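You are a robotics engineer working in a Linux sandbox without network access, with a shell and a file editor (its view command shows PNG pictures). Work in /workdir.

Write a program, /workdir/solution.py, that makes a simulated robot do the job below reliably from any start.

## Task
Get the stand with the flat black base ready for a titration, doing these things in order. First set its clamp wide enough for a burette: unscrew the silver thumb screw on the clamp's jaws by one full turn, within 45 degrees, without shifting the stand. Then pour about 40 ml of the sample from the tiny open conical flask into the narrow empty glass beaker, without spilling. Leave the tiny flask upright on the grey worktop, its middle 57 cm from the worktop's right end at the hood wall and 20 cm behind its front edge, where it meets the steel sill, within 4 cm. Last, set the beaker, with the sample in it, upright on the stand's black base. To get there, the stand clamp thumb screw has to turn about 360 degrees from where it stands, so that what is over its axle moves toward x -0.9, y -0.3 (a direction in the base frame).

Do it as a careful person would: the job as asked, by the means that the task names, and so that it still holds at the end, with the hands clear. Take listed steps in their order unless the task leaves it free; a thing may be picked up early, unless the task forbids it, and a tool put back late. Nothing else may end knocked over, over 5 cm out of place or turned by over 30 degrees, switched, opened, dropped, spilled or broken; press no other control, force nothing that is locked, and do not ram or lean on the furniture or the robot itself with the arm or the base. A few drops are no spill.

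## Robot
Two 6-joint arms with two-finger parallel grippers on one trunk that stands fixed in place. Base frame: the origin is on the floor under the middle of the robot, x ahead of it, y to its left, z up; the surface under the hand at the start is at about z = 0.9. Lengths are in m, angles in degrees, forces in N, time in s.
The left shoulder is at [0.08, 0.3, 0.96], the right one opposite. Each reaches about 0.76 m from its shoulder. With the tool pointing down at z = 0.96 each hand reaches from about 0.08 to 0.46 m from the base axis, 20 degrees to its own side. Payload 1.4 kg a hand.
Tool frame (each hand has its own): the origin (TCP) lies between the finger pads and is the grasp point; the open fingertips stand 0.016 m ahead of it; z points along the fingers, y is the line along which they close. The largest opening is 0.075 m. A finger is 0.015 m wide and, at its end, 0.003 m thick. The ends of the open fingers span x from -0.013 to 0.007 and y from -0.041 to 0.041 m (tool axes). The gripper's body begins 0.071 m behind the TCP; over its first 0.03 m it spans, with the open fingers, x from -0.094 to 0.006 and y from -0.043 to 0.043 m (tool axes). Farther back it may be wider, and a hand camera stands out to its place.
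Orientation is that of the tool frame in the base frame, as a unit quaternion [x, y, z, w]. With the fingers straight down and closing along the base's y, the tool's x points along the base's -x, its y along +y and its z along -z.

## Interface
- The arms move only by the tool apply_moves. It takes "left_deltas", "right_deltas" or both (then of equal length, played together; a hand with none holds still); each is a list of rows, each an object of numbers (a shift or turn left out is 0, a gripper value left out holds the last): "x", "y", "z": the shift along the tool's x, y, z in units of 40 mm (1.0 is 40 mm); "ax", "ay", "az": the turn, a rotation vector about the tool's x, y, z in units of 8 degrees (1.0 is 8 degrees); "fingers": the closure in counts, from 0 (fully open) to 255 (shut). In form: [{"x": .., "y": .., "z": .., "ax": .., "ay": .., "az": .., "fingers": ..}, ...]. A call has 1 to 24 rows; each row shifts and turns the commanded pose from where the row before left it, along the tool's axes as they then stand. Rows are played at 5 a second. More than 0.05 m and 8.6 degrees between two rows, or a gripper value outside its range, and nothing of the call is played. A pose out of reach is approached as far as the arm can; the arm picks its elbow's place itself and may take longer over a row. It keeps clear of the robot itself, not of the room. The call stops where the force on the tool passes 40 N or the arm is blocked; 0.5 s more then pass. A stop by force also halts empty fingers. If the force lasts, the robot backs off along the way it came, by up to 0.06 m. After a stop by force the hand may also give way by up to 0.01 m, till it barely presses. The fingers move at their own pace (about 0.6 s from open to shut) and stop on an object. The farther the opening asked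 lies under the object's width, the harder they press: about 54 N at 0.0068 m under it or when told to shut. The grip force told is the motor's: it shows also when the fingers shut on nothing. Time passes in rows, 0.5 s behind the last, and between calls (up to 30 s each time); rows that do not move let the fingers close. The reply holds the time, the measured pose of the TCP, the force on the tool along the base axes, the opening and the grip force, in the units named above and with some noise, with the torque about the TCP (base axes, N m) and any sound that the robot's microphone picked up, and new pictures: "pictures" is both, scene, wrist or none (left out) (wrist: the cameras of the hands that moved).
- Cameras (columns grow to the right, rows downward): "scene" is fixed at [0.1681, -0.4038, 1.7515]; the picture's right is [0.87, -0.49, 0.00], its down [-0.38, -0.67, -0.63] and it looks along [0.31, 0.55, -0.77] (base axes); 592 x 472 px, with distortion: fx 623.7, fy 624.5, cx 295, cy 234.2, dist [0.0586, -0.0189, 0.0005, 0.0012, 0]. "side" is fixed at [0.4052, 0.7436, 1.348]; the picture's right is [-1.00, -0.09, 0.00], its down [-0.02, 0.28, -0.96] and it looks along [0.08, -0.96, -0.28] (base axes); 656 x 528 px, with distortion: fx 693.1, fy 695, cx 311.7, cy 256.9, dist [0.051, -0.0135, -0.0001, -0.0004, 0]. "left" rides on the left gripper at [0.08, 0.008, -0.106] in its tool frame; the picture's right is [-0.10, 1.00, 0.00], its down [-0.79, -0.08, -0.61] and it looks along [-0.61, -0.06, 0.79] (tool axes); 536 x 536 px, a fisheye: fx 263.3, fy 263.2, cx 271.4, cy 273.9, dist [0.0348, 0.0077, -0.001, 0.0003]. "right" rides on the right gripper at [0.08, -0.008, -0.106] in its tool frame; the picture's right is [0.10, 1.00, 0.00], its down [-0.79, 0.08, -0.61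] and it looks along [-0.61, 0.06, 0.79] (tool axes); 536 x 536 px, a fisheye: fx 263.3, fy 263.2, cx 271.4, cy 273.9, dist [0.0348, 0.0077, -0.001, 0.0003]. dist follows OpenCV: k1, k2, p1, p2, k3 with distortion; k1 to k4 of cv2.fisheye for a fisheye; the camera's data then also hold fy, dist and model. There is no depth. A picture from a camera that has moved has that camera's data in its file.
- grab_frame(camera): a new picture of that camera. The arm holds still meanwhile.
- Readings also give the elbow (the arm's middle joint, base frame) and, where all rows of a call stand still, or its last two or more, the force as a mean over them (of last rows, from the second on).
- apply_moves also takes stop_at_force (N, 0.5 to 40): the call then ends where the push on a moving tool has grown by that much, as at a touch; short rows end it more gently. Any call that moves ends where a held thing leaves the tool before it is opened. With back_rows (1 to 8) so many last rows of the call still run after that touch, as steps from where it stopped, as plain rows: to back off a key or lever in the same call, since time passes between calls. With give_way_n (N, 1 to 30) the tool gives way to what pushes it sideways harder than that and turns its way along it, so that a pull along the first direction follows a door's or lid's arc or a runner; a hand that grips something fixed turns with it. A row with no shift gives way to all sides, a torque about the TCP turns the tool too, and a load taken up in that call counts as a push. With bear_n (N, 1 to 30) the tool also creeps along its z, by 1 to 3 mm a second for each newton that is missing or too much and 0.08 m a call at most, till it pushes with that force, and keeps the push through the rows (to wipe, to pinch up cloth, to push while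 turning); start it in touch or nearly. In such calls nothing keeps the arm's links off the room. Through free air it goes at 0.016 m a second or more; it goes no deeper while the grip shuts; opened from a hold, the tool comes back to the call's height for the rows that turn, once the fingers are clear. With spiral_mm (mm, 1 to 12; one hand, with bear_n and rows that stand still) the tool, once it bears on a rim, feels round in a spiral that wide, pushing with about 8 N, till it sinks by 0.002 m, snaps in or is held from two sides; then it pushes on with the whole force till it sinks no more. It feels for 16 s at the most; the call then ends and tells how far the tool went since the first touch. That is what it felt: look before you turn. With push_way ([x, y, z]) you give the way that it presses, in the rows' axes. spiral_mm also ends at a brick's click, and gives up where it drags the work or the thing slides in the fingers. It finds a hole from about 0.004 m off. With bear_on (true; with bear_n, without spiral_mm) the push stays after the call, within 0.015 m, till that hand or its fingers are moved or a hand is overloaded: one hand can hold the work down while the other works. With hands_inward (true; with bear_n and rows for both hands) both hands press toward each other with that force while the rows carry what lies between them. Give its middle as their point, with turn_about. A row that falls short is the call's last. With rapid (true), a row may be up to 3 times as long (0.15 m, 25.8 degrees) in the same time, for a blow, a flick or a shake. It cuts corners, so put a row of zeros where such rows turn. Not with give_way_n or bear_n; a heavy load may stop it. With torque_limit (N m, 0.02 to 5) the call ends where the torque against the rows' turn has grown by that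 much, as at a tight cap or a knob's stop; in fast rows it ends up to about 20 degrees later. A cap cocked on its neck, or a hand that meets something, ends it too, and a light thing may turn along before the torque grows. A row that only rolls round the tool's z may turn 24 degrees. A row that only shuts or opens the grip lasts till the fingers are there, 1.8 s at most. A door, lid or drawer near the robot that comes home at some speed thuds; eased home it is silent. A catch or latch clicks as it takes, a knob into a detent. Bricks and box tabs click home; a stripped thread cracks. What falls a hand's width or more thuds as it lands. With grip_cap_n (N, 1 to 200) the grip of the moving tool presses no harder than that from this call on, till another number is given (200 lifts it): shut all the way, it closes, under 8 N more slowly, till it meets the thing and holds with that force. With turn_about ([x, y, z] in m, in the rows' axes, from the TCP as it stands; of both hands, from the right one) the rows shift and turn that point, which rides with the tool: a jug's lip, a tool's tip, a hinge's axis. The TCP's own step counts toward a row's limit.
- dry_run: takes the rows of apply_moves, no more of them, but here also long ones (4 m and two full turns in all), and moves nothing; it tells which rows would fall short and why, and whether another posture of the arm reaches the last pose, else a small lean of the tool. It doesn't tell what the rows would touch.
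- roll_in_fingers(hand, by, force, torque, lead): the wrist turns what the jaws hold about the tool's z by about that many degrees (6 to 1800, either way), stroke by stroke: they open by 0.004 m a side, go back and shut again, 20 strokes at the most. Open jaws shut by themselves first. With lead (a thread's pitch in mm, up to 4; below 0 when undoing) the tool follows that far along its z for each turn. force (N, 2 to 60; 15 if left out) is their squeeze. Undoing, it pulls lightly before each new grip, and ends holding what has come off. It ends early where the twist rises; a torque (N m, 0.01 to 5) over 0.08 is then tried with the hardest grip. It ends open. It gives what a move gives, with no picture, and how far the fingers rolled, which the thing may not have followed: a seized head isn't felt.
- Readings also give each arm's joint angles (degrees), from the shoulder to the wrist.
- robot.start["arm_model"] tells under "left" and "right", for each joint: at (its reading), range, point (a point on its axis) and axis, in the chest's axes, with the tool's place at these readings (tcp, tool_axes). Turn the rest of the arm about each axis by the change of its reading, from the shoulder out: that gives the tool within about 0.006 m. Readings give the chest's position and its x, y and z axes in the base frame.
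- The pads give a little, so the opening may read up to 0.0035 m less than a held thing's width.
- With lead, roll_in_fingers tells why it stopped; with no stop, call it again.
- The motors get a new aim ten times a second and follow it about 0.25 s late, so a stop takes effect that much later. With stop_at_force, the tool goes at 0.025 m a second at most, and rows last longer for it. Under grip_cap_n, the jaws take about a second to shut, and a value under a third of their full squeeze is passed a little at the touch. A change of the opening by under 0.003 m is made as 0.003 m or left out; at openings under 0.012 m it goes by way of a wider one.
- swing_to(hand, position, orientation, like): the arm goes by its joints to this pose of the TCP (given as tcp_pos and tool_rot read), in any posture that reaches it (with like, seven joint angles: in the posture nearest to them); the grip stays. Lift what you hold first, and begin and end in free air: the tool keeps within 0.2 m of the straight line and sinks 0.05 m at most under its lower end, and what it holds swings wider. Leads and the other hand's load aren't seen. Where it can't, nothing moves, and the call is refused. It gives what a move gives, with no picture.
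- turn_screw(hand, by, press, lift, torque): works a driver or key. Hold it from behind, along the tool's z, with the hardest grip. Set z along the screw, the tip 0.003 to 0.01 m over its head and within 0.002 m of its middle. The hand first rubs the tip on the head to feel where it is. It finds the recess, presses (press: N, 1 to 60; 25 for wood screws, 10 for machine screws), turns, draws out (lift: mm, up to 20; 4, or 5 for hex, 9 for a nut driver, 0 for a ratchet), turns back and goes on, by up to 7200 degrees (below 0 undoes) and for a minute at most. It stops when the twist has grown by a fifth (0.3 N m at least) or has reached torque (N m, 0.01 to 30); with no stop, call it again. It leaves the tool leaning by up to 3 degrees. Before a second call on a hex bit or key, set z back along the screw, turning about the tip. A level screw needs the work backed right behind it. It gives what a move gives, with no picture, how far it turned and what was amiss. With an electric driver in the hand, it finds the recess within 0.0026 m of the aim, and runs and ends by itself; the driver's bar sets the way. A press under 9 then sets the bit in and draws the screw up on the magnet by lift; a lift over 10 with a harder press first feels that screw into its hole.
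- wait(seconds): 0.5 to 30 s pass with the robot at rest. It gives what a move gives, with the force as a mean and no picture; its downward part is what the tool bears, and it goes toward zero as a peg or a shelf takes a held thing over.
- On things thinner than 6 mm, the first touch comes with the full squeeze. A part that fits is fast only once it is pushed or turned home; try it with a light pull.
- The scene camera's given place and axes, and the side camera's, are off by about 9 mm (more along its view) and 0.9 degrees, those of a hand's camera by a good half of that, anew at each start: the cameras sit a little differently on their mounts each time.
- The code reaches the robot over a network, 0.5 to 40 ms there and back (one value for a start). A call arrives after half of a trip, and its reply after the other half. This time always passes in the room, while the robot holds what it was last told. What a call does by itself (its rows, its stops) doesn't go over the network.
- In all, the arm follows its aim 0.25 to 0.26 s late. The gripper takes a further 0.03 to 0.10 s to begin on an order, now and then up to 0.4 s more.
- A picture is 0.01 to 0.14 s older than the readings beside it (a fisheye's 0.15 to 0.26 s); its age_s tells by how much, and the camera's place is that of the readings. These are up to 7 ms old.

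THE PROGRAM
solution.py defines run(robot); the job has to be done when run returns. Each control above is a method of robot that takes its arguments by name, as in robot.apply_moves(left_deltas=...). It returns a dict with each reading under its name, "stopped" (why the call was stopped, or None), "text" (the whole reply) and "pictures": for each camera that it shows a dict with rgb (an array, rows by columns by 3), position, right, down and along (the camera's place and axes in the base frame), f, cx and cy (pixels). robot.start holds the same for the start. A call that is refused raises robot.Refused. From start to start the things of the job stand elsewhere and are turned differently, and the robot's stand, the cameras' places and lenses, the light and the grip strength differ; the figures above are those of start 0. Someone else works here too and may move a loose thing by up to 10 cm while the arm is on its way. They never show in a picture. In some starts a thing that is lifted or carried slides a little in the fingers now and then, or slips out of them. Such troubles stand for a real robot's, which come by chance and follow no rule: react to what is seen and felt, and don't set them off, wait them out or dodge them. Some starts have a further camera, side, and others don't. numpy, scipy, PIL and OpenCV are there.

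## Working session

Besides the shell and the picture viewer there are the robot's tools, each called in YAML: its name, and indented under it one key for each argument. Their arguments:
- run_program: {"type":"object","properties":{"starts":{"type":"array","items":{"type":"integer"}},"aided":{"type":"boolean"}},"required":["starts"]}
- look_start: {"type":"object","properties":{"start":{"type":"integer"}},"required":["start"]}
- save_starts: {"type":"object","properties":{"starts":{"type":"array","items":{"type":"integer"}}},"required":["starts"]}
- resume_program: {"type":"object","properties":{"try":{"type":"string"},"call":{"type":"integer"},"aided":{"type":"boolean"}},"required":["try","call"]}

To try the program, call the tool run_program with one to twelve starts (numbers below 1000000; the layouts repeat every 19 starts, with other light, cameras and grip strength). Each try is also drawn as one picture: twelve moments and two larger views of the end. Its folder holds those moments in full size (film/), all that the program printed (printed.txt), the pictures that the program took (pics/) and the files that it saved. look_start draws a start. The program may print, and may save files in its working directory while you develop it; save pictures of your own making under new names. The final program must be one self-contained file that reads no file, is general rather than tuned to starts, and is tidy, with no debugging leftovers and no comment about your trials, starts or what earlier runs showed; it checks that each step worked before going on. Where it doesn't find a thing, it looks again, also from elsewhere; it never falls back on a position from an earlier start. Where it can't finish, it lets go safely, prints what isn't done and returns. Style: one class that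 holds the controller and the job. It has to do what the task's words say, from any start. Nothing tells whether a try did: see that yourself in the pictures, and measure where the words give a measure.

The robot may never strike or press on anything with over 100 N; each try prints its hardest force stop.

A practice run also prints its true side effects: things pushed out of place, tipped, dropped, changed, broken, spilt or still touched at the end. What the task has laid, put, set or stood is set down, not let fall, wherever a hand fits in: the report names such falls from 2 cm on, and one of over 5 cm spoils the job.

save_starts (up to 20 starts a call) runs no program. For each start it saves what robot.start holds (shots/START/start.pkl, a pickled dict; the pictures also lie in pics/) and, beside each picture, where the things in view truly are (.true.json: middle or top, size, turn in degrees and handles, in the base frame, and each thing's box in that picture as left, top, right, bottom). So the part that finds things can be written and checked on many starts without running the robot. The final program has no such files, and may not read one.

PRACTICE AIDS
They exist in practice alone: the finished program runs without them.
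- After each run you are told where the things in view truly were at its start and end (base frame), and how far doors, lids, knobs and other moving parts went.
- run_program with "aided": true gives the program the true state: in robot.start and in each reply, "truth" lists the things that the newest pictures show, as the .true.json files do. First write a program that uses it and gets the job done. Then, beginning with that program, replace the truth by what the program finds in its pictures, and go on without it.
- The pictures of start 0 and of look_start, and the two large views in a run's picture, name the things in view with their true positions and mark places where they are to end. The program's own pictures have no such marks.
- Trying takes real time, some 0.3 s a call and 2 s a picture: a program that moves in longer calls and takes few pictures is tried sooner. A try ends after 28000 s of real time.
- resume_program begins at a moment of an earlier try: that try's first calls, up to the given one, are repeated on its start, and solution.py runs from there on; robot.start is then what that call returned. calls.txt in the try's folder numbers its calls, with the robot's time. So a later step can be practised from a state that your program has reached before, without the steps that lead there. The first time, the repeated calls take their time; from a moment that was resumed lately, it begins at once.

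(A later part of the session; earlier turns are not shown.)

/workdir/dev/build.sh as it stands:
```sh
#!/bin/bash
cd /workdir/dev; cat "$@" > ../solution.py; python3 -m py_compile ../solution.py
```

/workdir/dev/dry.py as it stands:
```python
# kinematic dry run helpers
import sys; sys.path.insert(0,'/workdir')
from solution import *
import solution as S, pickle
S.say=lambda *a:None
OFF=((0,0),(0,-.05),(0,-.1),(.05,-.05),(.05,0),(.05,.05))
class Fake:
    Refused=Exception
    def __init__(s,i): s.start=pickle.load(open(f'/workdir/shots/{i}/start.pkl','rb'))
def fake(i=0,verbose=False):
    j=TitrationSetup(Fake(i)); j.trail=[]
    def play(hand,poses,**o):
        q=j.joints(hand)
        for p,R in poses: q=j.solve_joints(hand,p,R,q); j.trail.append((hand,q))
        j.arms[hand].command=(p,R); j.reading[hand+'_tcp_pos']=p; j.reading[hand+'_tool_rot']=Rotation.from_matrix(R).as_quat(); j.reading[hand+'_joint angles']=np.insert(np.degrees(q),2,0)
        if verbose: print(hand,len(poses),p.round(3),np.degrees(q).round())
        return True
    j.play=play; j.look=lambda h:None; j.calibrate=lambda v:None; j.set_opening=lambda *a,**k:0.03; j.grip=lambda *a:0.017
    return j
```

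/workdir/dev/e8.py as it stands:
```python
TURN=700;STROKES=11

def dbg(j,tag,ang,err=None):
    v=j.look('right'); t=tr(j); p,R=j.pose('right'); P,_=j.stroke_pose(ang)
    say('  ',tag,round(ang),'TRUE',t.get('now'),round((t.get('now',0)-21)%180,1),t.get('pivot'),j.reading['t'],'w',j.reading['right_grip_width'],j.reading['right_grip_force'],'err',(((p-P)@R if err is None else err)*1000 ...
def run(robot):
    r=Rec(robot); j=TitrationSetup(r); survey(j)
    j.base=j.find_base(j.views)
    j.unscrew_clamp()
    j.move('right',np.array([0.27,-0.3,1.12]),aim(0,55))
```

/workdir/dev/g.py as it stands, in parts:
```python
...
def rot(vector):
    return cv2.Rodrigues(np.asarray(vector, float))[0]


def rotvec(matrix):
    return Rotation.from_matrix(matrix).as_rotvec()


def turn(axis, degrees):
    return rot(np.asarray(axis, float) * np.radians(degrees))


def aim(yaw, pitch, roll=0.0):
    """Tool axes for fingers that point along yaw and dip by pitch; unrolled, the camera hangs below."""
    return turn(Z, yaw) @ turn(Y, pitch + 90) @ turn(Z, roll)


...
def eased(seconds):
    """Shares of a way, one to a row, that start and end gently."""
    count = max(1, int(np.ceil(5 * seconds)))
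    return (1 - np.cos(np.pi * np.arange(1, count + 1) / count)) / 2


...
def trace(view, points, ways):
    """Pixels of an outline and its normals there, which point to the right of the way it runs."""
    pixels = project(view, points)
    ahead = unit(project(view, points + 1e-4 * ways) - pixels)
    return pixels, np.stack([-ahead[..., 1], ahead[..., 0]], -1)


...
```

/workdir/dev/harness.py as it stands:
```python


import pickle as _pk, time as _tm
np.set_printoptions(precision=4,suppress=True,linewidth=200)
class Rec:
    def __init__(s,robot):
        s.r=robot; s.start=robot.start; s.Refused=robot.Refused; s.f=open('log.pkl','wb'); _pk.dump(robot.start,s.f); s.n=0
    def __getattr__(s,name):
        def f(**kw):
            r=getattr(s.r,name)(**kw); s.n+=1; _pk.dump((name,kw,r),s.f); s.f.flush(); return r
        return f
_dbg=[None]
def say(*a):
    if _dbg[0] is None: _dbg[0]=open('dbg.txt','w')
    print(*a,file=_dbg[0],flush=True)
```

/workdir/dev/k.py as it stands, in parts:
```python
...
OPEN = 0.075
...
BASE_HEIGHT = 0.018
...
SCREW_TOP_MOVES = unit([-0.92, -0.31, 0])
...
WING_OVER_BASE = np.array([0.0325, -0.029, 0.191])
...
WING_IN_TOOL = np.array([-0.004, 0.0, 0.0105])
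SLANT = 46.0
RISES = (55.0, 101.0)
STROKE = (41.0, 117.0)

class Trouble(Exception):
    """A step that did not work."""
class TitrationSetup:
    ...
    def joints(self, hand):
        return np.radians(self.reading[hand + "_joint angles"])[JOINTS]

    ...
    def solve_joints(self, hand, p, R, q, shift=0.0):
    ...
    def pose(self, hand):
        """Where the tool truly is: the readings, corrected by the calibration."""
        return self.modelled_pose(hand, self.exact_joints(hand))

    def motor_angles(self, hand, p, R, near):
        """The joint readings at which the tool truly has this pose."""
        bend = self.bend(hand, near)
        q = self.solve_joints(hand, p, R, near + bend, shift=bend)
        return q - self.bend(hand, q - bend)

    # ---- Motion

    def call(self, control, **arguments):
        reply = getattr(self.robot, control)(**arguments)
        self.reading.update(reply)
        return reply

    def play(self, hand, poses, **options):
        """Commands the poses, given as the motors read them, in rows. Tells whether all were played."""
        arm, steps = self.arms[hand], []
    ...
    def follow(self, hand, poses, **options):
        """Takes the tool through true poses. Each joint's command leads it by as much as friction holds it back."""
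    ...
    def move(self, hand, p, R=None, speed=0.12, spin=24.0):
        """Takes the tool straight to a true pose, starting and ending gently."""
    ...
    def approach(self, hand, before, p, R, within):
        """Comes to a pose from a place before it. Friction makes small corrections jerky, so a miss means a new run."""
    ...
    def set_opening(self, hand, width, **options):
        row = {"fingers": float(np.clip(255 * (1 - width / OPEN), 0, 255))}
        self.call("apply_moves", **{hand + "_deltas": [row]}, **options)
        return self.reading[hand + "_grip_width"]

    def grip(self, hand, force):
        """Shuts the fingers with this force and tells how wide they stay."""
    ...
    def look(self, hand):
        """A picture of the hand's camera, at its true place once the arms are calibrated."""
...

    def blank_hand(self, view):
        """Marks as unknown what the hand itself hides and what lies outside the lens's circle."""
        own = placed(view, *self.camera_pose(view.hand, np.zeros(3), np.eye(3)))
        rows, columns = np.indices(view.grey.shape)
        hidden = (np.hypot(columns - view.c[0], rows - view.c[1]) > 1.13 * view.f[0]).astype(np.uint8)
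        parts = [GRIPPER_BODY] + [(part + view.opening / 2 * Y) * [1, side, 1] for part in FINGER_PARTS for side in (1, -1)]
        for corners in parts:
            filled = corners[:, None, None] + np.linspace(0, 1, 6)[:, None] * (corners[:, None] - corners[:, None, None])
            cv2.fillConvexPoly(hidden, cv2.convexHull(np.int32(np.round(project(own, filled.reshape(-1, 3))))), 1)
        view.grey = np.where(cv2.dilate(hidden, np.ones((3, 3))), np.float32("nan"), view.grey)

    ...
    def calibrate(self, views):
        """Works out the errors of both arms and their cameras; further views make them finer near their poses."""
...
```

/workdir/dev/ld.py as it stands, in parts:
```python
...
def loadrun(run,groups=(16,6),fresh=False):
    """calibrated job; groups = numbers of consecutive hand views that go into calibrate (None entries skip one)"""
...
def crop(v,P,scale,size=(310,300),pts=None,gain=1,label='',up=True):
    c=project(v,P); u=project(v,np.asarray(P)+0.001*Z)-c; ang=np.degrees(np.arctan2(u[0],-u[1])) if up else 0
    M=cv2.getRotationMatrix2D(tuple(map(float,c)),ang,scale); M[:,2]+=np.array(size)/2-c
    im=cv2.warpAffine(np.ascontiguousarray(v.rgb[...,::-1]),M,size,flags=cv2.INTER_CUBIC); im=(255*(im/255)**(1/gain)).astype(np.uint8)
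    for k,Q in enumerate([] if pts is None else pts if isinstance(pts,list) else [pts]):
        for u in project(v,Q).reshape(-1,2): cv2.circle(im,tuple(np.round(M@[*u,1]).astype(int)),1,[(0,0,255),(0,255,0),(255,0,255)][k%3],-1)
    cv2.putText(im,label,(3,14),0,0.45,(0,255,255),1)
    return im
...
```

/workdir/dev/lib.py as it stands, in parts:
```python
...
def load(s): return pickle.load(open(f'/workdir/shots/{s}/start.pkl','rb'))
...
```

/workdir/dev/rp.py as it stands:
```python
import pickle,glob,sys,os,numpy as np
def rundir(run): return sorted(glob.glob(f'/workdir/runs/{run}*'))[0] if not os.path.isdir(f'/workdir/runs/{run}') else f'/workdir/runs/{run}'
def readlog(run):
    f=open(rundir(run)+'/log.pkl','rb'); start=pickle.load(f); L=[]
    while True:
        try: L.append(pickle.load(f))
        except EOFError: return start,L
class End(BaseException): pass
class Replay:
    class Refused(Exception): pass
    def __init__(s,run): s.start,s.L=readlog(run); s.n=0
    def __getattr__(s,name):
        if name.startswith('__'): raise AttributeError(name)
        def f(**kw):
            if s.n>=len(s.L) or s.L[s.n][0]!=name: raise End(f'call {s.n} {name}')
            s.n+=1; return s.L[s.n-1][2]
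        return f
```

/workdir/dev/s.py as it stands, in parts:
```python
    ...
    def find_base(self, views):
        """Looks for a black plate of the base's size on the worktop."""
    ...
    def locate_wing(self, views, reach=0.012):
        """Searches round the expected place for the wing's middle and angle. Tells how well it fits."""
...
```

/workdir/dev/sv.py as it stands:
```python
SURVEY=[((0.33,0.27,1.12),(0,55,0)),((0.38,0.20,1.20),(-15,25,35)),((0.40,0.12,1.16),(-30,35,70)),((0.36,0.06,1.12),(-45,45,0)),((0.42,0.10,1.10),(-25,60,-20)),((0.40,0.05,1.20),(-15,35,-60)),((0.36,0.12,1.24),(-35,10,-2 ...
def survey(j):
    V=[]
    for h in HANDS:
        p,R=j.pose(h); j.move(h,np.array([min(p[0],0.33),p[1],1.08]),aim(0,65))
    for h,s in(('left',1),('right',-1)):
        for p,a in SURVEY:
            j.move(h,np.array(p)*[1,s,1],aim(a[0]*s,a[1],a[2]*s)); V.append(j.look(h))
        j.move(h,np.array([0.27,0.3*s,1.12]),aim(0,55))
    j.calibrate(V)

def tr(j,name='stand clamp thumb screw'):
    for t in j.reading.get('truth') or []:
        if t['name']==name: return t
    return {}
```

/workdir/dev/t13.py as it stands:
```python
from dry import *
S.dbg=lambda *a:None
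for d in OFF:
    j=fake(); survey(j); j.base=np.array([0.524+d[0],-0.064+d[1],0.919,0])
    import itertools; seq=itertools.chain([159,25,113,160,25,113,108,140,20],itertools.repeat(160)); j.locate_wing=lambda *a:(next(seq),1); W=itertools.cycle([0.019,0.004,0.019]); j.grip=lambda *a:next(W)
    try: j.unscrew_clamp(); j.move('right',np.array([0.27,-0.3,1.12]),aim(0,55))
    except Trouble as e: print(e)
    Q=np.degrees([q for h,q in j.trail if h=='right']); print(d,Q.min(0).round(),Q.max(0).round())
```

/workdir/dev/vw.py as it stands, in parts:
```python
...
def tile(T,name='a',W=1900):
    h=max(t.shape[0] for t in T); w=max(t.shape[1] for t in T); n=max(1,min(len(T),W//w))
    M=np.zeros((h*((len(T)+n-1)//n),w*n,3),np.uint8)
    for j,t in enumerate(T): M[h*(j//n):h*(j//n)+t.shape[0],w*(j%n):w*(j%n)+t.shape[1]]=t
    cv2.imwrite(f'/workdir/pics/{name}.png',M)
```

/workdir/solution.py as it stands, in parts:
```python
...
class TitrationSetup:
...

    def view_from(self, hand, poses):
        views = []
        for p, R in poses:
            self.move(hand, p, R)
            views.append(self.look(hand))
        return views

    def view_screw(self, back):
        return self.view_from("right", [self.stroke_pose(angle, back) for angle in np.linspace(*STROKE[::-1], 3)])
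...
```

```bash
cd /workdir/dev; cp c.py old/c_v4.py; cat > c.py <<'E'

    def screw_pose(self, rise, roll=0.0, back=0.0, slant=SLANT):
        """The tool's pose with the wing between its pads, or drawn back from there, rise degrees round the axle."""
        radial = turn(self.axle, rise) @ Z
        y = np.cross(self.axle, radial)
        z = -turn(y, slant) @ self.axle
        R = np.column_stack([np.cross(y, z), y, z]) @ turn(Z, roll)
        return self.wing - R @ WING_IN_TOOL + back * (radial + 0.12 * self.axle), R

    def stroke_pose(self, angle, back=0.0, further=0.0):
        """The pose at which the pads stand at this angle round the axle; a roll makes up what the arm lacks.

        further turns that pose on about the axle with no change of the roll."""
        rise = np.interp(angle, STROKE, self.rises)
        roll = np.degrees(np.arctan(np.tan(np.radians(rise - angle)) / np.cos(np.radians(SLANT))))
        return self.screw_pose(rise + further, roll, back)

    def view_screw(self, back):
        return self.view_from("right", [self.stroke_pose(angle, back) for angle in np.linspace(*STROKE[::-1], 3)])

    def survey_screw(self):
        """Looks at the screw from afar and from near. Tells the wing's angle."""
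        for _ in range(3):
            self.move("right", *self.screw_pose(60, 0.0, 0.14, 80))
            self.set_opening("right", OPEN)
            views = self.view_from("right", [self.screw_pose(rise, 0.0, 0.075, 80) for rise in (54, 76, 98)])
            views += self.view_screw(0.04)
            self.calibrate(views)
            self.set_opening("right", WING_OPENING)
            angle, score = self.locate_wing(views, 0.008)
            if score > 0.42:
                return angle
        raise Trouble("the thumb screw was not found")

    def work_screw(self, angle, left):
        """Pinches the wing and turns it one stroke. Tells how far it should have gone.

        A pinch swings the wing flat to the pads, so where that would turn it back, it is taken by its ends."""
        ahead = (angle - STROKE[0]) % 180
        start = STROKE[0] + (ahead if ahead < 60 else ahead - 88 if ahead < 115 else 0)
        start = max(start, STROKE[0] - 17)
        swing = (start - angle + 90) % 180 - 90
        self.approach("right", self.stroke_pose(start, 0.025)[0], *self.stroke_pose(start), within=0.003)
        dbg(self, 'ready', start)
        widths = [self.grip("right", 20.0 if abs(swing) > 65 else 12.0)]
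        dbg(self, 'pinched', start)
        by_ends, gone = widths[0] > 0.012, 0.0

        def pose_after(sweep, back=0.0):
            return self.stroke_pose(start, back, sweep) if by_ends else self.stroke_pose(start + sweep, back)

        if widths[0] > 0.001:
            room = self.rises[1] - np.interp(start, STROKE, self.rises) if by_ends else STROKE[1] - start
            sweep = np.clip(left if by_ends else left - swing, 1, room)
            sweeps = sweep * eased(1.5 + sweep / 20)
            self.follow("right", [pose_after(each) for each in sweeps])
            gone = max(sweeps, key=lambda each: np.trace(pose_after(each)[1].T @ self.pose("right")[1]))
            widths.append(self.call("wait", seconds=1.0)["right_grip_width"])
        dbg(self, 'turned', start + gone, (self.pose("right")[0] - pose_after(gone)[0]) @ pose_after(gone)[1])
        self.set_opening("right", WING_OPENING)
        self.move("right", *pose_after(gone, 0.025), speed=0.035)
        return gone + swing * any(0.001 < width < 0.012 for width in widths)

    def unscrew_clamp(self):
        self.axle = rot(self.base[3] * Z) @ np.cross(Z, SCREW_TOP_MOVES)
        self.wing = self.base[:3] + rot(self.base[3] * Z) @ WING_OVER_BASE
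        lowest = [rise for rise in range(54, 70) if self.reaches("right", *self.screw_pose(rise, 45, -0.012))]
        self.rises = min(lowest, default=70), TOP_RISE
        angle = self.survey_screw()
        goal = angle + TURN
        for _ in range(STROKES):
            if goal - angle < 20:
                break
            expected = angle + self.work_screw(angle, goal - angle)
            seen, score = self.locate_wing(self.view_screw(0.025), 0.003)
            if score < 0.4 or abs((seen - expected + 90) % 180 - 90) > 25:
                seen = self.survey_screw()
            angle = expected + (seen - expected + 110) % 180 - 110
            say('ANGLE', expected - goal + TURN, 'turned', angle - goal + TURN, tr(self).get('now'))
        self.move("right", *self.screw_pose(60, 0.0, 0.14, 80))
        if abs(goal - angle) > 40:
            raise Trouble(f"the thumb screw has turned by {angle - goal + 360:.0f} degrees")
E
python3 - <<'E'
s=open('k.py').read()
s=s.replace("RISES = (55.0, 101.0)\n","WING_OPENING = 0.03\nTOP_RISE = 101.0\n")
s=s.replace('''    # ---- Motion
''','''    def reaches(self, hand, p, R):
        try:
            self.motor_angles(hand, p, R, self.joints(hand))
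        except Trouble:
            return False
        return True

    # ---- Motion
''')
s=s.replace('''    def blank_hand(''','''    def view_from(self, hand, poses):
        views = []
        for p, R in poses:
            self.move(hand, p, R)
            views.append(self.look(hand))
        return views

    def blank_hand(''')
open('k.py','w').write(s)
s=open('t13.py').read()
s=s.replace("j.grip=lambda *a:next(W)","j.grip=lambda *a:next(W); j.call=lambda *a,**k:{'right_grip_width':0.004}").replace("print(d,","print(d,j.rises,")
open('t13.py','w').write(s)
E
export OMP_NUM_THREADS=1; ./build.sh g.py k.py s.py c.py harness.py sv.py e8.py; python3 t13.py
cat > t20.py <<'E'
from ld import *
j,L=loadrun(sys.argv[1])
b=j.find_base(j.views[:16]); T=j.truth
off=b[:3]-np.array(T['retort stand base'].get('top',T['retort stand base'].get('middle')))-[0.007,0.023,0]
print(off,T['narrow beaker'],T['tiny conical flask'])
P=(np.array(T['narrow beaker']['middle'])+T['tiny conical flask']['middle'])/2+off
ims=[crop(v,P,np.linalg.norm(v.p-P)*9,(470,400),None,1,f'{k} {np.linalg.norm(v.p-P):.2f}') for k,v in enumerate(j.views[:8])]
tile(ims)
E
python3 t20.py 012_start4
```

```text
the thumb screw has turned by 201 degrees
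(0, 0) (54, 101.0) [  -0.  -27.   56.  -72.   36. -110.] [ 38.  27. 144.  77. 109.  74.]
the thumb screw has turned by 201 degrees
(0, -0.05) (54, 101.0) [  -0.  -27.   56.  -76.   28. -107.] [ 38.  27. 148.  77. 109.  74.]
the thumb screw has turned by 201 degrees
(0, -0.1) (54, 101.0) [  -8.  -27.   51.  -83.   20. -108.] [ 38.  30. 150.  77. 109.  74.]
the thumb screw has turned by 201 degrees
(0.05, -0.05) (56, 101.0) [  -0.  -27.   32.  -72.   28. -107.] [ 38.  43. 137.  77. 109.  74.]
the thumb screw has turned by 201 degrees
(0.05, 0) (56, 101.0) [  -0.  -27.   36.  -69.   35. -110.] [ 38.  42. 134.  77. 109.  74.]
the thumb screw has turned by 201 degrees
(0.05, 0.05) (57, 101.0) [  -0.  -27.   33.  -67.   41. -112.] [ 38.  44. 128.  77. 109.  74.]
base 1.1981589 [ 0.5249 -0.1732  0.9118 -0.0242] 0.9095870933816688
[ 0.0009 -0.0092 -0.0072] {'name': 'narrow beaker', 'centre': [0.474, -0.044, 0.941], 'size': [0.064, 0.064, 0.081], 'yaw': -76.0, 'tilt': 0, 'foot_top_z': [0.9, 0.981]} {'name': 'tiny conical flask', 'centre': [0.481, 0.051, 0.953], 'size': [0.065, 0.065, 0.105], 'yaw': -65.0, 'tilt': 0, 'foot_top_z': [0.9, 1.005]}Traceback (most recent call last):
  File "/workdir/dev/t20.py", line 6, in <module>
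    P=(np.array(T['narrow beaker']['middle'])+T['tiny conical flask']['middle'])/2+off
                ~~~~~~~~~~~~~~~~~~^^^^^^^^^^
KeyError: 'middle'
```

View /workdir/pics/a.png

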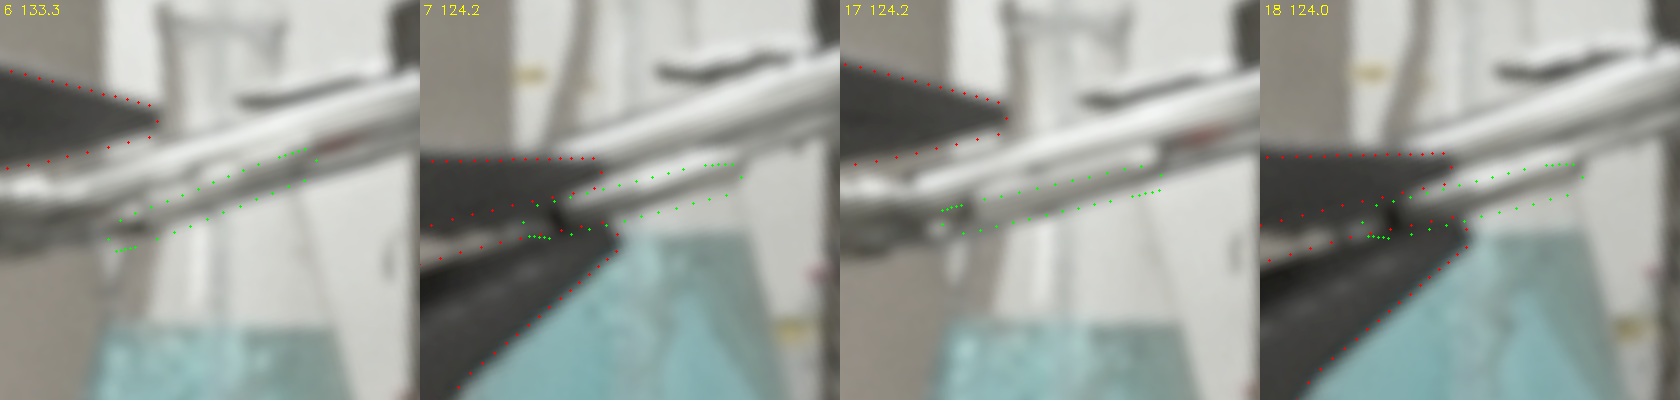

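```bash
cd /workdir/dev; export OMP_NUM_THREADS=1; sed -i "s/\['middle'\]/['centre']/g" t20.py; python3 t20.py 012_start4 >/dev/null
```

```text
(no output)
```

View /workdir/pics/a.png

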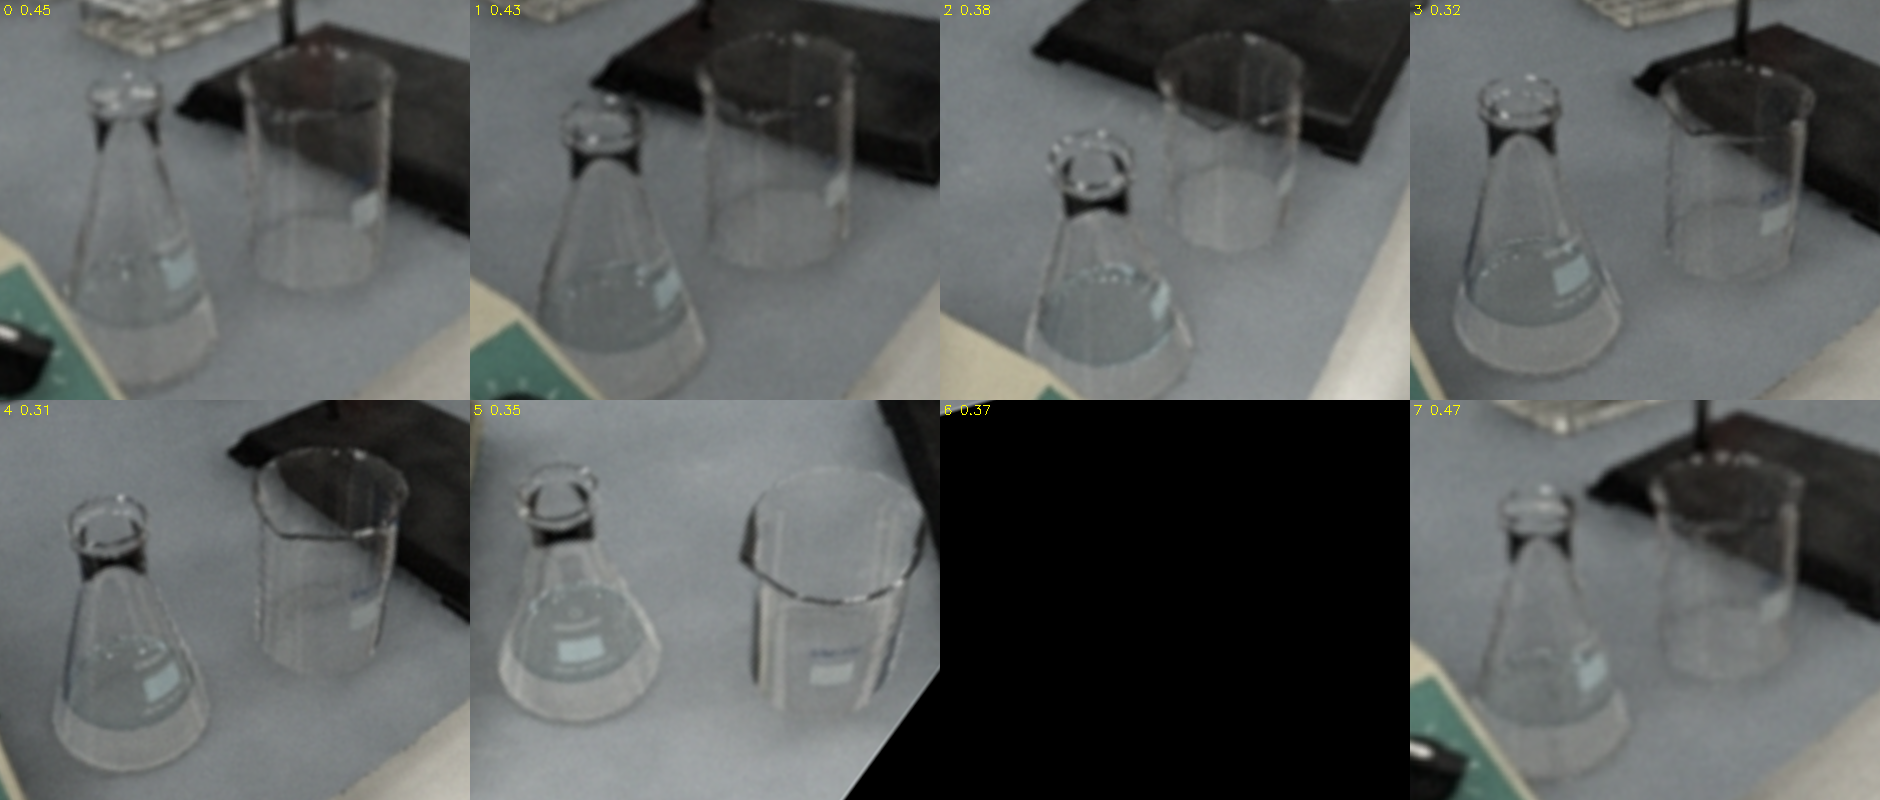

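```bash
cd /workdir/dev; export OMP_NUM_THREADS=1; cat > t21.py <<'E'
from dry import *
import json,glob
P=[]
for i in range(19):
    T={t['name']:t for f in glob.glob(f'/workdir/shots/{i}/pics/*.true.json') for t in (lambda d:d if isinstance(d,list) else d['things'])(json.load(open(f)))}
    g=lambda n:np.array(T[n].get('centre',T[n].get('top')))[:2]
    P.append((g('tiny conical flask'),g('narrow beaker'),g('retort stand base')+[.083,.187]))
pickle.dump(P,open('places.pkl','wb'))
print(np.round([np.r_[a-c,b-c,np.linalg.norm(a-b)] for a,b,c in P],3).T)
j=fake(); arm=j.arms['left']
def margin(poses,q=np.radians([-20,0,110,-50,90,0.])):
    m=[]
    try:
        for p,R in poses:
            q=j.solve_joints('left',p,R,q); m.append(np.degrees(np.minimum(q-arm.limits[:,0],arm.limits[:,1]-q)))
    except Trouble: return -9,-1
    m=np.min(m,0); return m.min(),m.argmin()
for pitch in (15,20,25,30):
  for yaw in (-50,-35,-20,-5,10):
    g=[margin([(np.r_[a,0.985]-b*aim(yaw,0)[:,2]+u*Z,aim(yaw,pitch)) for b,u in((0,0),(0.05,0.01),(0,0.04))]) for a,_,_ in P]
    pl=[margin([(np.r_[c,0.985]-b*aim(yaw,0)[:,2]+u*Z,aim(yaw,pitch)) for b,u in((0,0),(0.05,0.01),(0,0.04))]) for _,_,c in P]
    f=aim(yaw,0)[:,2]
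    po=[margin([(np.r_[b,1.0]+turn(f,t)@(-0.02*Z-0.013*np.cross(f,Z)),turn(f,t)@aim(yaw,pitch)) for t in range(30,116,14)]) for _,b,_ in P]
    print(pitch,yaw,*['%5.0f/%5.0f j%d'%(min(x)[0],np.median([y[0] for y in x]),min(x)[1]) for x in(g,po,pl)])
E
python3 t21.py
```

```text
[[-0.14  -0.14  -0.136 -0.083 -0.119 -0.14  -0.072 -0.109 -0.084 -0.148 -0.108 -0.116 -0.119 -0.152 -0.12  -0.069 -0.1   -0.1   -0.122]
 [ 0.05   0.05   0.055  0.05   0.051  0.05   0.06   0.06   0.061  0.051  0.046  0.047  0.047  0.058  0.057  0.053  0.051  0.062  0.046]
 [-0.153 -0.16  -0.172 -0.153 -0.126 -0.152 -0.159 -0.097 -0.153 -0.168 -0.17  -0.17  -0.138 -0.118 -0.093 -0.167 -0.105 -0.158 -0.131]
 [-0.041 -0.038 -0.044 -0.045 -0.044 -0.032 -0.019 -0.043 -0.043 -0.043 -0.05  -0.05  -0.045 -0.038 -0.033 -0.008 -0.05  -0.038 -0.044]
 [ 0.092  0.09   0.105  0.118  0.095  0.083  0.118  0.104  0.125  0.096  0.114  0.111  0.094  0.102  0.094  0.115  0.101  0.116  0.09 ]]
15 -50    31/   39 j4    -1/    4 j3    40/   46 j4
15 -35    27/   38 j2     0/    2 j3    59/   60 j4
15 -20    25/   37 j2    -9/   -1 j-1    57/   62 j2
15 -5    28/   40 j2    -9/   -9 j-1    54/   60 j4
15 10    29/   38 j4    -9/   -9 j-1    36/   45 j4
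20 -50    34/   42 j4    -9/    3 j-1    42/   48 j4
20 -35    32/   42 j2    -9/    1 j-1    52/   62 j2
20 -20    30/   42 j2    -9/   -9 j-1    54/   62 j2
20 -5    33/   45 j2    -9/   -9 j-1    49/   61 j2
20 10    33/   42 j4    -9/   -9 j-1    37/   47 j2
25 -50    38/   45 j4    -9/    1 j-1    32/   49 j2
25 -35    37/   48 j2    -9/   -2 j-1    43/   54 j2
25 -20    36/   48 j2    -9/   -9 j-1    45/   58 j2
25 -5    38/   50 j2    -9/   -9 j-1    40/   57 j2
25 10    36/   46 j4    -9/   -9 j-1    25/   45 j2
30 -50    42/   49 j4    -9/   -0 j-1    16/   39 j2
30 -35    43/   53 j2    -9/   -9 j-1    31/   45 j2
30 -20    41/   53 j2    -9/   -9 j-1    33/   49 j2
30 -5    44/   55 j2    -9/   -9 j-1    27/   48 j2
30 10    40/   51 j4    -9/   -9 j-1    -9/   38 j-1
```

```bash
cd /workdir/dev; export OMP_NUM_THREADS=1; cat > t22.py <<'E'
from dry import *
P=pickle.load(open('places.pkl','rb')); P=[P[i] for i in (0,2,4,5,6,7,8,11,14,15,16)]
j=fake(); arm=j.arms['left']
def margin(poses,q=np.radians([-20,0,110,-50,90,0.])):
    m=[]
    try:
        for p,R in poses:
            q=j.solve_joints('left',p,R,q); m.append(np.degrees(np.minimum(q-arm.limits[:,0],arm.limits[:,1]-q)))
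    except Trouble: return -9,-1
    m=np.min(m,0); return m.min(),m.argmin()
for pitch in (20,):
 for al in (90,75,60,45,-60,-75,-90):
  out=[]
  for yaw in (-65,-50,-35,-20,-5,10):
    d=aim(yaw-al,0)[:,2]; f=np.cross(Z,d)
    po=[margin([(np.r_[b,1.0]+turn(f,t)@(-0.02*Z-0.013*d),turn(f,t)@aim(yaw,pitch)) for t in range(0,113,14)]) for _,b,_ in P]
    out.append('%d:%3.0f/%3.0f j%d'%(yaw,min(po)[0],np.median([y[0] for y in po]),min(po)[1]))
  print(pitch,al,*out,sep=' | ')
E
python3 t22.py
```

```text
20 | 90 | -65: -9/  6 j-1 | -50: -9/  5 j-1 | -35: -2/  2 j3 | -20: -9/ -1 j-1 | -5: -9/ -9 j-1 | 10: -9/ -9 j-1
20 | 75 | -65:  2/  3 j5 | -50:  4/  6 j5 | -35:  7/  9 j5 | -20: 10/ 14 j4 | -5: -9/  5 j-1 | 10: -9/ -9 j-1
20 | 60 | -65:  6/ 11 j5 | -50: 16/ 24 j5 | -35: 16/ 20 j4 | -20: -9/  3 j-1 | -5: -9/ -9 j-1 | 10: -9/ -9 j-1
20 | 45 | -65: 27/ 31 j5 | -50: -9/ 21 j-1 | -35: -9/ -9 j-1 | -20: -9/ -9 j-1 | -5: -9/ -9 j-1 | 10: -9/ -9 j-1
20 | -60 | -65: -9/ -9 j-1 | -50: -9/ -9 j-1 | -35: -9/ 16 j-1 | -20: 19/ 23 j4 | -5:  9/ 17 j5 | 10:  1/  7 j5
20 | -75 | -65: -9/ -9 j-1 | -50:  4/ 11 j4 | -35:  8/ 12 j5 | -20:  5/  7 j5 | -5:  3/  4 j5 | 10:  0/  2 j5
20 | -90 | -65: -9/ -9 j-1 | -50: -9/ -9 j-1 | -35: -1/  1 j3 | -20: -9/  4 j-1 | -5: -9/  6 j-1 | 10: -9/  6 j-1
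```

```bash
cd /workdir/dev; export OMP_NUM_THREADS=1; cat > e9.py <<'E'
def truepos(j,name):
    T={t['name']:t for t in j.robot.start['truth']}; T.update({t['name']:t for t in j.reading.get('truth') or []})
    g=lambda n:np.array(T[n].get('centre',T[n].get('top')))
    p=j.base[:3]+rot(j.base[3]*Z)@(g(name)-g('retort stand base')-[0.007,0.023,0]); p[2]=j.base[2]-BASE_HEIGHT; return p
def look_pose(target,yaw,pitch,dist,roll=0,up=8):
    R=aim(yaw,pitch,roll); return target-R@(np.array([0.08,0,-0.106])+dist*(turn(Y,-up)@Z)),R
def run(robot):
    r=Rec(robot); j=TitrationSetup(r); survey(j)
    j.base=j.find_base(j.views)
    fl,be=truepos(j,'tiny conical flask'),truepos(j,'narrow beaker'); mid=(fl+be)/2+0.04*Z
    V=j.view_from('left',[look_pose(mid,y,p,d) for y,p,d in((-10,55,0.22),(-45,55,0.22),(-45,35,0.22),(5,35,0.22),(-15,22,0.22))])
    j.calibrate(V)
    fl,be=truepos(j,'tiny conical flask'),truepos(j,'narrow beaker'); say(fl,be)
    R=aim(-22,20); f=aim(-22,0)[:,2]; hold=np.array([-0.004,0,0.006]); H=0.089; g=fl+H*Z-R@hold
    j.set_opening('left',0.055)
    j.move('left',g-0.06*f+0.01*Z,R); j.look('left')
    j.approach('left',g-0.05*f+0.005*Z,g,R,0.004); j.look('left')
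    say('grip',j.grip('left',30.),j.reading['left_grip_force'],j.reading['left_contact_force']); j.look('left')
    j.move('left',g+0.04*Z,speed=0.04); j.look('left'); say('lifted',j.reading['left_grip_width'],j.pose('left')[0]-g,tr(j,'tiny conical flask'))
    j.move('right',*look_pose(be+0.03*Z,25,25,0.3))
    yaw=-40; d=aim(yaw-60,0)[:,2]; n=np.cross(Z,d); R0=aim(yaw,20)
    def pose(t):
        T=turn(n,t); lip=be+(0.081+np.interp(t,[0,50,75],[0.065,0.04,0.027]))*Z-d*np.interp(t,[0,50],[0.07,0.008])
        return lip-T@((0.105-H)*Z+0.0135*d+R0@hold),T@R0
    j.move('left',*pose(0),speed=0.05); t0=0
    for t in (25,50,62,70,76,80,84,88,92,50,0):
        j.follow('left',[pose(t0+(t-t0)*s) for s in eased(1+abs(t-t0)/15)]); t0=t
        j.call('wait',seconds=2.0); txt=j.reading['text']; j.look('left')
        if 60<t or t==50: j.look('right')
        say(t,(j.pose('left')[0]-pose(t)[0]).round(4),np.degrees(rotvec(j.pose('left')[1]@pose(t)[1].T)).round(1),j.reading['left_grip_width'],tr(j,'tiny conical flask'),[l for l in txt.split('\n') if not l.startswith(('left','right','t:','chest','truth'))])
    j.move('right',np.array([0.27,-0.3,1.12]),aim(0,55))
    goal=j.base[:3]+rot(j.base[3]*Z)@[0.076,0.166,-BASE_HEIGHT]
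    R=aim(-30,20); f=aim(-30,0)[:,2]; g=goal+H*Z-R@hold
    j.move('left',g+0.035*Z,R,speed=0.06); j.look('left')
    for dz in (0.01,0.005,0,-0.004,-0.008):
        j.move('left',g+dz*Z,R,speed=0.02); j.call('wait',seconds=0.6); j.look('left'); say('down',dz,(j.pose('left')[0]-g).round(4),j.reading['left_contact_force'],j.reading['left_ft_torque'],tr(j,'tiny conical flask'))
    j.set_opening('left',0.055); j.move('left',g-0.05*f+0.02*Z,R,speed=0.05); j.move('left',g-0.1*f+0.1*Z,R)
    be=truepos(j,'narrow beaker'); j.set_opening('left',OPEN)
    j.view_from('left',[look_pose(be+0.03*Z,y,p,d) for y,p,d in((-10,55,0.2),(-45,45,0.2),(-25,25,0.2))])
    R=aim(-25,30); f=aim(-25,0)[:,2]; hold=np.array([-0.004,0,0.004]); g=be+0.048*Z-R@hold
    j.approach('left',g-0.06*f+0.01*Z,g,R,0.004); j.look('left')
    say('grip',j.grip('left',20.),j.reading['left_grip_force']); j.look('left')
    j.move('left',g+0.035*Z,speed=0.04); j.look('left'); say('lifted',j.reading['left_grip_width'],j.pose('left')[0]-g,tr(j,'narrow beaker'))
    goal=j.base[:3]+rot(j.base[3]*Z)@[-0.028,-0.018,0]; g=goal+0.048*Z-R@hold
    j.move('left',g+0.017*Z,R,speed=0.05); j.look('left')
    for dz in (0.005,0,-0.004,-0.008):
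        j.move('left',g+dz*Z,R,speed=0.02); j.call('wait',seconds=0.6); j.look('left'); say('down',dz,(j.pose('left')[0]-g).round(4),j.reading['left_contact_force'],j.reading['left_ft_torque'],tr(j,'narrow beaker'))
    j.set_opening('left',OPEN); j.move('left',g-0.07*f+0.01*Z,R,speed=0.05); j.move('left',g-0.14*f+0.06*Z,R); j.look('left')
E
./build.sh g.py k.py s.py c.py harness.py sv.py e9.py; cat > t23.py <<'E'
from dry import *
import json,glob
class R0: pass
for i in (0,4,5):
    j=fake(i); T=[t for f in glob.glob(f'/workdir/shots/{i}/pics/*.true.json') for t in (lambda d:d if isinstance(d,list) else d['things'])(json.load(open(f)))]
    j.robot.start['truth']=T; b=[t for t in T if t['name']=='retort stand base'][0]['top']
    j.find_base=lambda v:np.r_[np.array(b)+[0.007,0.023,0],0]; j.call=lambda *a,**k:None; j.reading['text']=''
    S.Rec=lambda r:r; S.TitrationSetup=lambda r:j
    try: run(None)
    except Trouble as e: print(e)
    Q=np.degrees([q for h,q in j.trail if h=='left']); print(i,Q.min(0).round(),Q.max(0).round())
E
python3 t23.py
```

```text
0 [ -1. -27.  56. -21.  64. -67.] [ 54.  31. 147.  86. 143.  74.]
the left hand does not reach [ 0.464 -0.042  1.036]
4 [ -1. -27.  41. -21.  73. -67.] [ 55.  40. 135.  86. 147.  74.]
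5 [ -0. -27.  56. -21.  53. -73.] [ 42.  32. 140.  77. 135.  74.]
```

```bash
cd /workdir/dev; export OMP_NUM_THREADS=1; python3 - <<'E'
s=open('k.py').read()
s=s.replace('''            self.move(hand, p, R)
            views.append(self.look(hand))''','''            if self.reaches(hand, p, R):
                self.move(hand, p, R)
                views.append(self.look(hand))''')
open('k.py','w').write(s)
E
./build.sh g.py k.py s.py c.py harness.py sv.py e9.py; python3 t23.py
```

```text
0 [ -1. -27.  56. -21.  64. -67.] [ 54.  31. 147.  86. 143.  74.]
4 [ -1. -27.  41. -21.  73. -67.] [ 62.  50. 135.  86. 147.  74.]
5 [ -0. -27.  56. -21.  53. -73.] [ 42.  32. 140.  77. 135.  74.]
```

run_program:
  starts: [0]
  aided: true

```text
start 0: the program crashed; ended at 163 s after 104 calls; force stops 0; side effects: store flask tipped; store flask is still touched; picture: runs/015_start0/film.png
truly, at the start (base frame, m): stand clamp thumb screw middle [0.557, -0.092, 1.11], turned to 0.0 degrees (shut 0.0, open 720.0); tiny conical flask middle [0.46, 0.15, 0.953], turned -90.0 degrees; narrow beaker middle [0.447, 0.059, 0.941], turned -32.0 degrees; hood worktop middle [0.725, 0.905, 0.885], turned -90.0 degrees; retort stand base top [0.517, -0.087, 0.919], turned -90.0 degrees; heat knob middle [0.429, 0.335, 0.966], turned to 0.0 degrees (shut 0.0, open 270.0); spare hose middle [0.427, -0.26, 0.892]; pliers middle [0.471, -0.341, 0.907], turned 173.0 degrees; stir knob middle [0.429, 0.24, 0.966], turned to 90.0 degrees (shut 0.0, open 270.0); pliers handle middle [0.457, -0.368, 0.907], turned to -0.0 degrees (shut 0.0, open 24.0); funnel adaptor middle [0.58, -0.329, 1.059], turned -90.0 degrees; filter flask middle [0.58, -0.321, 0.975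], turned -90.0 degrees; funnel clamp middle [0.58, -0.366, 1.09], turned -90.0 degrees; white wipe middle [0.492, -0.436, 0.901], its own corners [[0.436, -0.409, 0.901], [0.439, -0.409, 0.902], [0.548, -0.412, 0.902], [0.545, -0.412, 0.901]], 55% lying open; filter funnel middle [0.58, -0.322, 1.167], turned -62.0 degrees; hotplate stirrer middle [0.513, 0.288, 1.15], turned -90.0 degrees
truly, at the end (base frame, m): stand clamp thumb screw middle [0.557, -0.092, 1.11], turned to 0.0 degrees (shut 0.0, open 720.0); tiny conical flask middle [0.473, 0.125, 0.997], turned -118.0 degrees; narrow beaker middle [0.453, 0.042, 0.941], turned -50.0 degrees; hood worktop middle [0.725, 0.905, 0.885], turned -90.0 degrees; retort stand base top [0.517, -0.087, 0.919], turned -90.0 degrees; hotplate power switch middle [0.499, 0.208, 0.929], turned to 11.0 degrees (shut -11.0, open 11.0); stir knob middle [0.429, 0.24, 0.966], turned to 90.0 degrees (shut 0.0, open 270.0); hotplate stirrer middle [0.513, 0.288, 1.15], turned -90.0 degrees; large flask middle [0.548, 0.29, 1.101], turned -104.0 degrees; heat knob middle [0.429, 0.335, 0.966], turned to 0.0 degrees (shut 0.0, open 270.0); cold water valve middle [0.28, -0.501, 1.135], turned to 180.0 degrees (shut 0.0, open 180.0); air valve middle [0.28, -0.501, 1.209], turned to -0.0 degrees (shut 0.0, open 180.0); thermometer middle [0.548, 0.286, 1.166], turned -135.0 degrees; retort stand middle [0.529, -0.065, 1.21], turned -90.0 degrees; pump plug middle [0.291, -0.505, 0.985], turned -117.0 degrees; stand clamp jaw middle [0.527, -0.074, 1.109], turned to 0.1 degrees (shut 0.0, open 55.0)
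truly, parts that move: stand clamp thumb screw turns from 0 (shut) to 720 (open) degrees: 0 at the start, 0 to 0 on the way, 0 at the end; heat knob turns from 0 (shut) to 270 (open) degrees: 0 at the start, 0 to 0 on the way, 0 at the end; stir knob turns from 0 (shut) to 270 (open) degrees: 90 at the start, 90 to 90 on the way, 90 at the end; pliers handle turns from 0 (shut) to 24 (open) degrees: -0 at the start, -0 to -0 on the way, -0 at the end; cold water valve turns from 0 (shut) to 180 (open) degrees: 180 at the start, 180 to 180 on the way, 180 at the end; air valve turns from 0 (shut) to 180 (open) degrees: -0 at the start, -0 to -0 on the way, -0 at the end; stand clamp jaw turns from 0 (shut) to 55 (open) degrees: 0.1 at the start, 0.1 to 0.1 on the way, 0.1 at the end; hotplate power switch turns from -11 (shut) to 11 (open) degrees: 11 at the start, 11 to 11 on the way, 11 at the end
Traceback (most recent call last):
  File "solution.py", line 735, in run
    j.move('left',g+dz*Z,R,speed=0.02); j.call('wait',seconds=0.6); j.look('left'); say('down',dz,(j.pose('left')[0]-g).round(4),j.reading['left_contact_force'],j.reading['left_ft_torque'],tr(j,'tiny conical flask'))
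    ~~~~~~^^^^^^^^^^^^^^^^^^^^^^^^^^^^
  File "solution.py", line 288, in move
    if not self.follow(hand, [(p0 + share * (p - p0), R0 @ rot(share * twist)) for share in shares]):
           ~~~~~~~~~~~^^^^^^^^^^^^^^^^^^^^^^^^^^^^^^^^^^^^^^^^^^^^^^^^^^^^^^^^^^^^^^^^^^^^^^^^^^^^^^
  File "solution.py", line 277, in follow
    wanted = self.motor_angles(hand, p, R, q)
  File "solution.py", line 236, in motor_angles
    q = self.solve_joints(hand, p, R, near + bend, shift=bend)
  File "solution.py", line 206, in solve_joints
    raise Trouble(f"the {hand} hand does not reach {np.round(p, 3)}")
<run_path>.Trouble: the left hand does not reach [0.463 0.15  1.015]
```

```bash
cd /workdir; sed "s/'name': '[a-z ]*', //; s/'size': [^]]*\], //" runs/015_start0/dbg.txt | cut -c1-230
```

```text
base 1.2663774 [ 0.5189 -0.0625  0.9136  0.0018] 0.894983030488431
[0.4545 0.1514 0.8956] [0.4417 0.0604 0.8956]
      miss [ 0.3 -0.   2.5] [0. 0. 0.]
grip 0.0272 26.8 [-1.3, 1.1, 0.3]
lifted 0.0272 [-0.0046  0.003   0.0291] {'centre': [0.452, 0.153, 0.981], 'yaw': -90.0, 'tilt': 2, 'foot_top_z': [0.927, 1.035]}
25 [-0.0046  0.0022 -0.0115] [0.5 2.2 0.3] 0.0272 {'centre': [0.453, 0.136, 0.981], 'yaw': -110.0, 'tilt': 25, 'foot_top_z': [0.916, 1.045]} []
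50 [-0.0038  0.0016 -0.0099] [ 0.4  1.9 -0.2] 0.0272 {'centre': [0.451, 0.117, 0.988], 'yaw': -115.0, 'tilt': 50, 'foot_top_z': [0.925, 1.051]} []
62 [-0.0037  0.0013 -0.0095] [-2.1  2.2 -0.4] 0.0272 {'centre': [0.452, 0.119, 0.992], 'yaw': -118.0, 'tilt': 59, 'foot_top_z': [0.932, 1.051]} []
70 [-0.0035  0.0022 -0.0084] [-10.    3.6  -0.3] 0.0272 {'centre': [0.452, 0.118, 0.992], 'yaw': -118.0, 'tilt': 59, 'foot_top_z': [0.932, 1.051]} []
76 [-0.0032  0.0031 -0.0079] [-15.9   4.6  -0.2] 0.0272 {'centre': [0.452, 0.118, 0.992], 'yaw': -118.0, 'tilt': 59, 'foot_top_z': [0.933, 1.051]} []
80 [-0.003   0.0037 -0.0091] [-19.9   5.3  -0.2] 0.0272 {'centre': [0.452, 0.118, 0.992], 'yaw': -118.0, 'tilt': 59, 'foot_top_z': [0.933, 1.051]} []
84 [-0.0027  0.0046 -0.0104] [-23.8   6.   -0.1] 0.0272 {'centre': [0.452, 0.117, 0.992], 'yaw': -118.0, 'tilt': 59, 'foot_top_z': [0.933, 1.051]} []
88 [-0.0024  0.0054 -0.0116] [-27.7   6.7  -0.1] 0.0272 {'centre': [0.452, 0.117, 0.992], 'yaw': -118.0, 'tilt': 59, 'foot_top_z': [0.933, 1.052]} []
92 [-0.0021  0.0065 -0.0127] [-31.6   7.4  -0.1] 0.0272 {'centre': [0.453, 0.117, 0.992], 'yaw': -118.0, 'tilt': 59, 'foot_top_z': [0.933, 1.052]} []
50 [-0.0029  0.0081 -0.0207] [-30.9   7.7   1.7] 0.0272 {'centre': [0.448, 0.107, 0.967], 'yaw': -109.0, 'tilt': 18, 'foot_top_z': [0.905, 1.03]} []
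0 [ 0.003   0.0013 -0.0325] [-32.2   5.2   0.7] 0.0272 {'centre': [0.461, 0.128, 0.966], 'yaw': -110.0, 'tilt': 33, 'foot_top_z': [0.902, 1.031]} []
```

```bash
cd /workdir/dev; python3 - <<'E'
import rp,numpy as np
s,L=rp.readlog('015_start0')
for i,(n,kw,rep) in enumerate(L):
    if i>54 and n=='apply_moves' and 'left_deltas' in kw: print(i,len(kw['left_deltas']),rep['t'],rep['stopped'],rep['left_tcp_pos'],rep['left_joint angles'],rep['left_contact_force'],rep['left_ft_torque'],[l for l in rep['text'].split('\n') if not l.startswith(('left','right','t:','chest','truth'))])
E
```

```text
55 6 93.0 None [0.4499, 0.1529, 1.025] [19.6, -12.6, 0.0, 133.1, -11.5, 87.5, 0.7] [-0.2, 0.0, -2.6] [0.0, -0.08, 0.01] []
58 5 98.0 None [0.4518, 0.1451, 1.0248] [12.4, -8.6, 0.0, 128.8, -8.2, 63.9, -8.7] [-3.4, 0.1, -2.9] [-0.06, -0.07, 0.05] []
59 15 101.6 None [0.4489, 0.1194, 1.0201] [26.2, -6.1, 0.0, 120.7, 5.3, 86.9, -24.7] [-3.0, 1.6, -3.7] [-0.12, -0.05, -0.02] []
62 15 107.7 None [0.4441, 0.0883, 1.0172] [39.6, 2.0, 0.0, 111.7, 14.1, 110.2, -36.2] [-2.0, 2.8, -3.0] [-0.15, 0.01, -0.04] []
66 10 112.9 None [0.4437, 0.0872, 1.0152] [42.5, 4.8, 0.0, 109.9, 15.8, 117.5, -41.2] [-2.8, 3.5, -2.6] [-0.13, 0.0, -0.05] []
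70 9 116.3 None [0.4438, 0.087, 1.0154] [42.5, 4.8, 0.0, 109.8, 15.8, 117.5, -41.2] [-1.5, 3.0, -1.8] [-0.16, 0.01, -0.02] []
74 8 121.1 None [0.4438, 0.0867, 1.0157] [42.6, 4.8, 0.0, 109.8, 15.8, 117.5, -41.2] [-1.2, 2.4, -2.8] [-0.11, 0.01, -0.03] []
78 8 125.9 None [0.4439, 0.0865, 1.0159] [42.6, 4.8, 0.0, 109.7, 15.8, 117.5, -41.2] [-1.5, 2.2, -2.0] [-0.11, 0.04, -0.03] []
82 8 130.7 None [0.4439, 0.0863, 1.0161] [42.6, 4.8, 0.0, 109.7, 15.8, 117.5, -41.2] [-1.9, 2.5, -1.4] [-0.15, 0.0, -0.04] []
86 8 135.5 None [0.444, 0.0861, 1.0162] [42.6, 4.8, 0.0, 109.7, 15.8, 117.5, -41.2] [-1.3, 1.8, -1.3] [-0.11, 0.01, -0.05] []
90 8 140.3 None [0.4441, 0.0859, 1.0164] [42.6, 4.9, 0.0, 109.6, 15.8, 117.5, -41.3] [-1.9, 2.5, -2.4] [-0.16, 0.02, -0.05] []
94 20 147.6 None [0.4454, 0.0959, 1.0096] [28.1, -4.7, 0.0, 123.2, -0.9, 85.8, -17.6] [3.2, -2.2, -0.6] [0.05, 0.08, 0.04] []
98 23 155.4 None [0.456, 0.1473, 1.0023] [3.9, 5.6, 0.0, 144.5, -60.4, 48.7, 27.3] [-0.8, 0.0, 4.6] [0.32, 0.42, -0.02] []
102 16 162.5 None [0.4621, 0.1496, 1.0244] [2.6, 17.3, 0.0, 145.5, -91.4, 49.7, 46.7] [-0.1, 5.7, 12.2] [1.47, 1.3, -0.71] []
```

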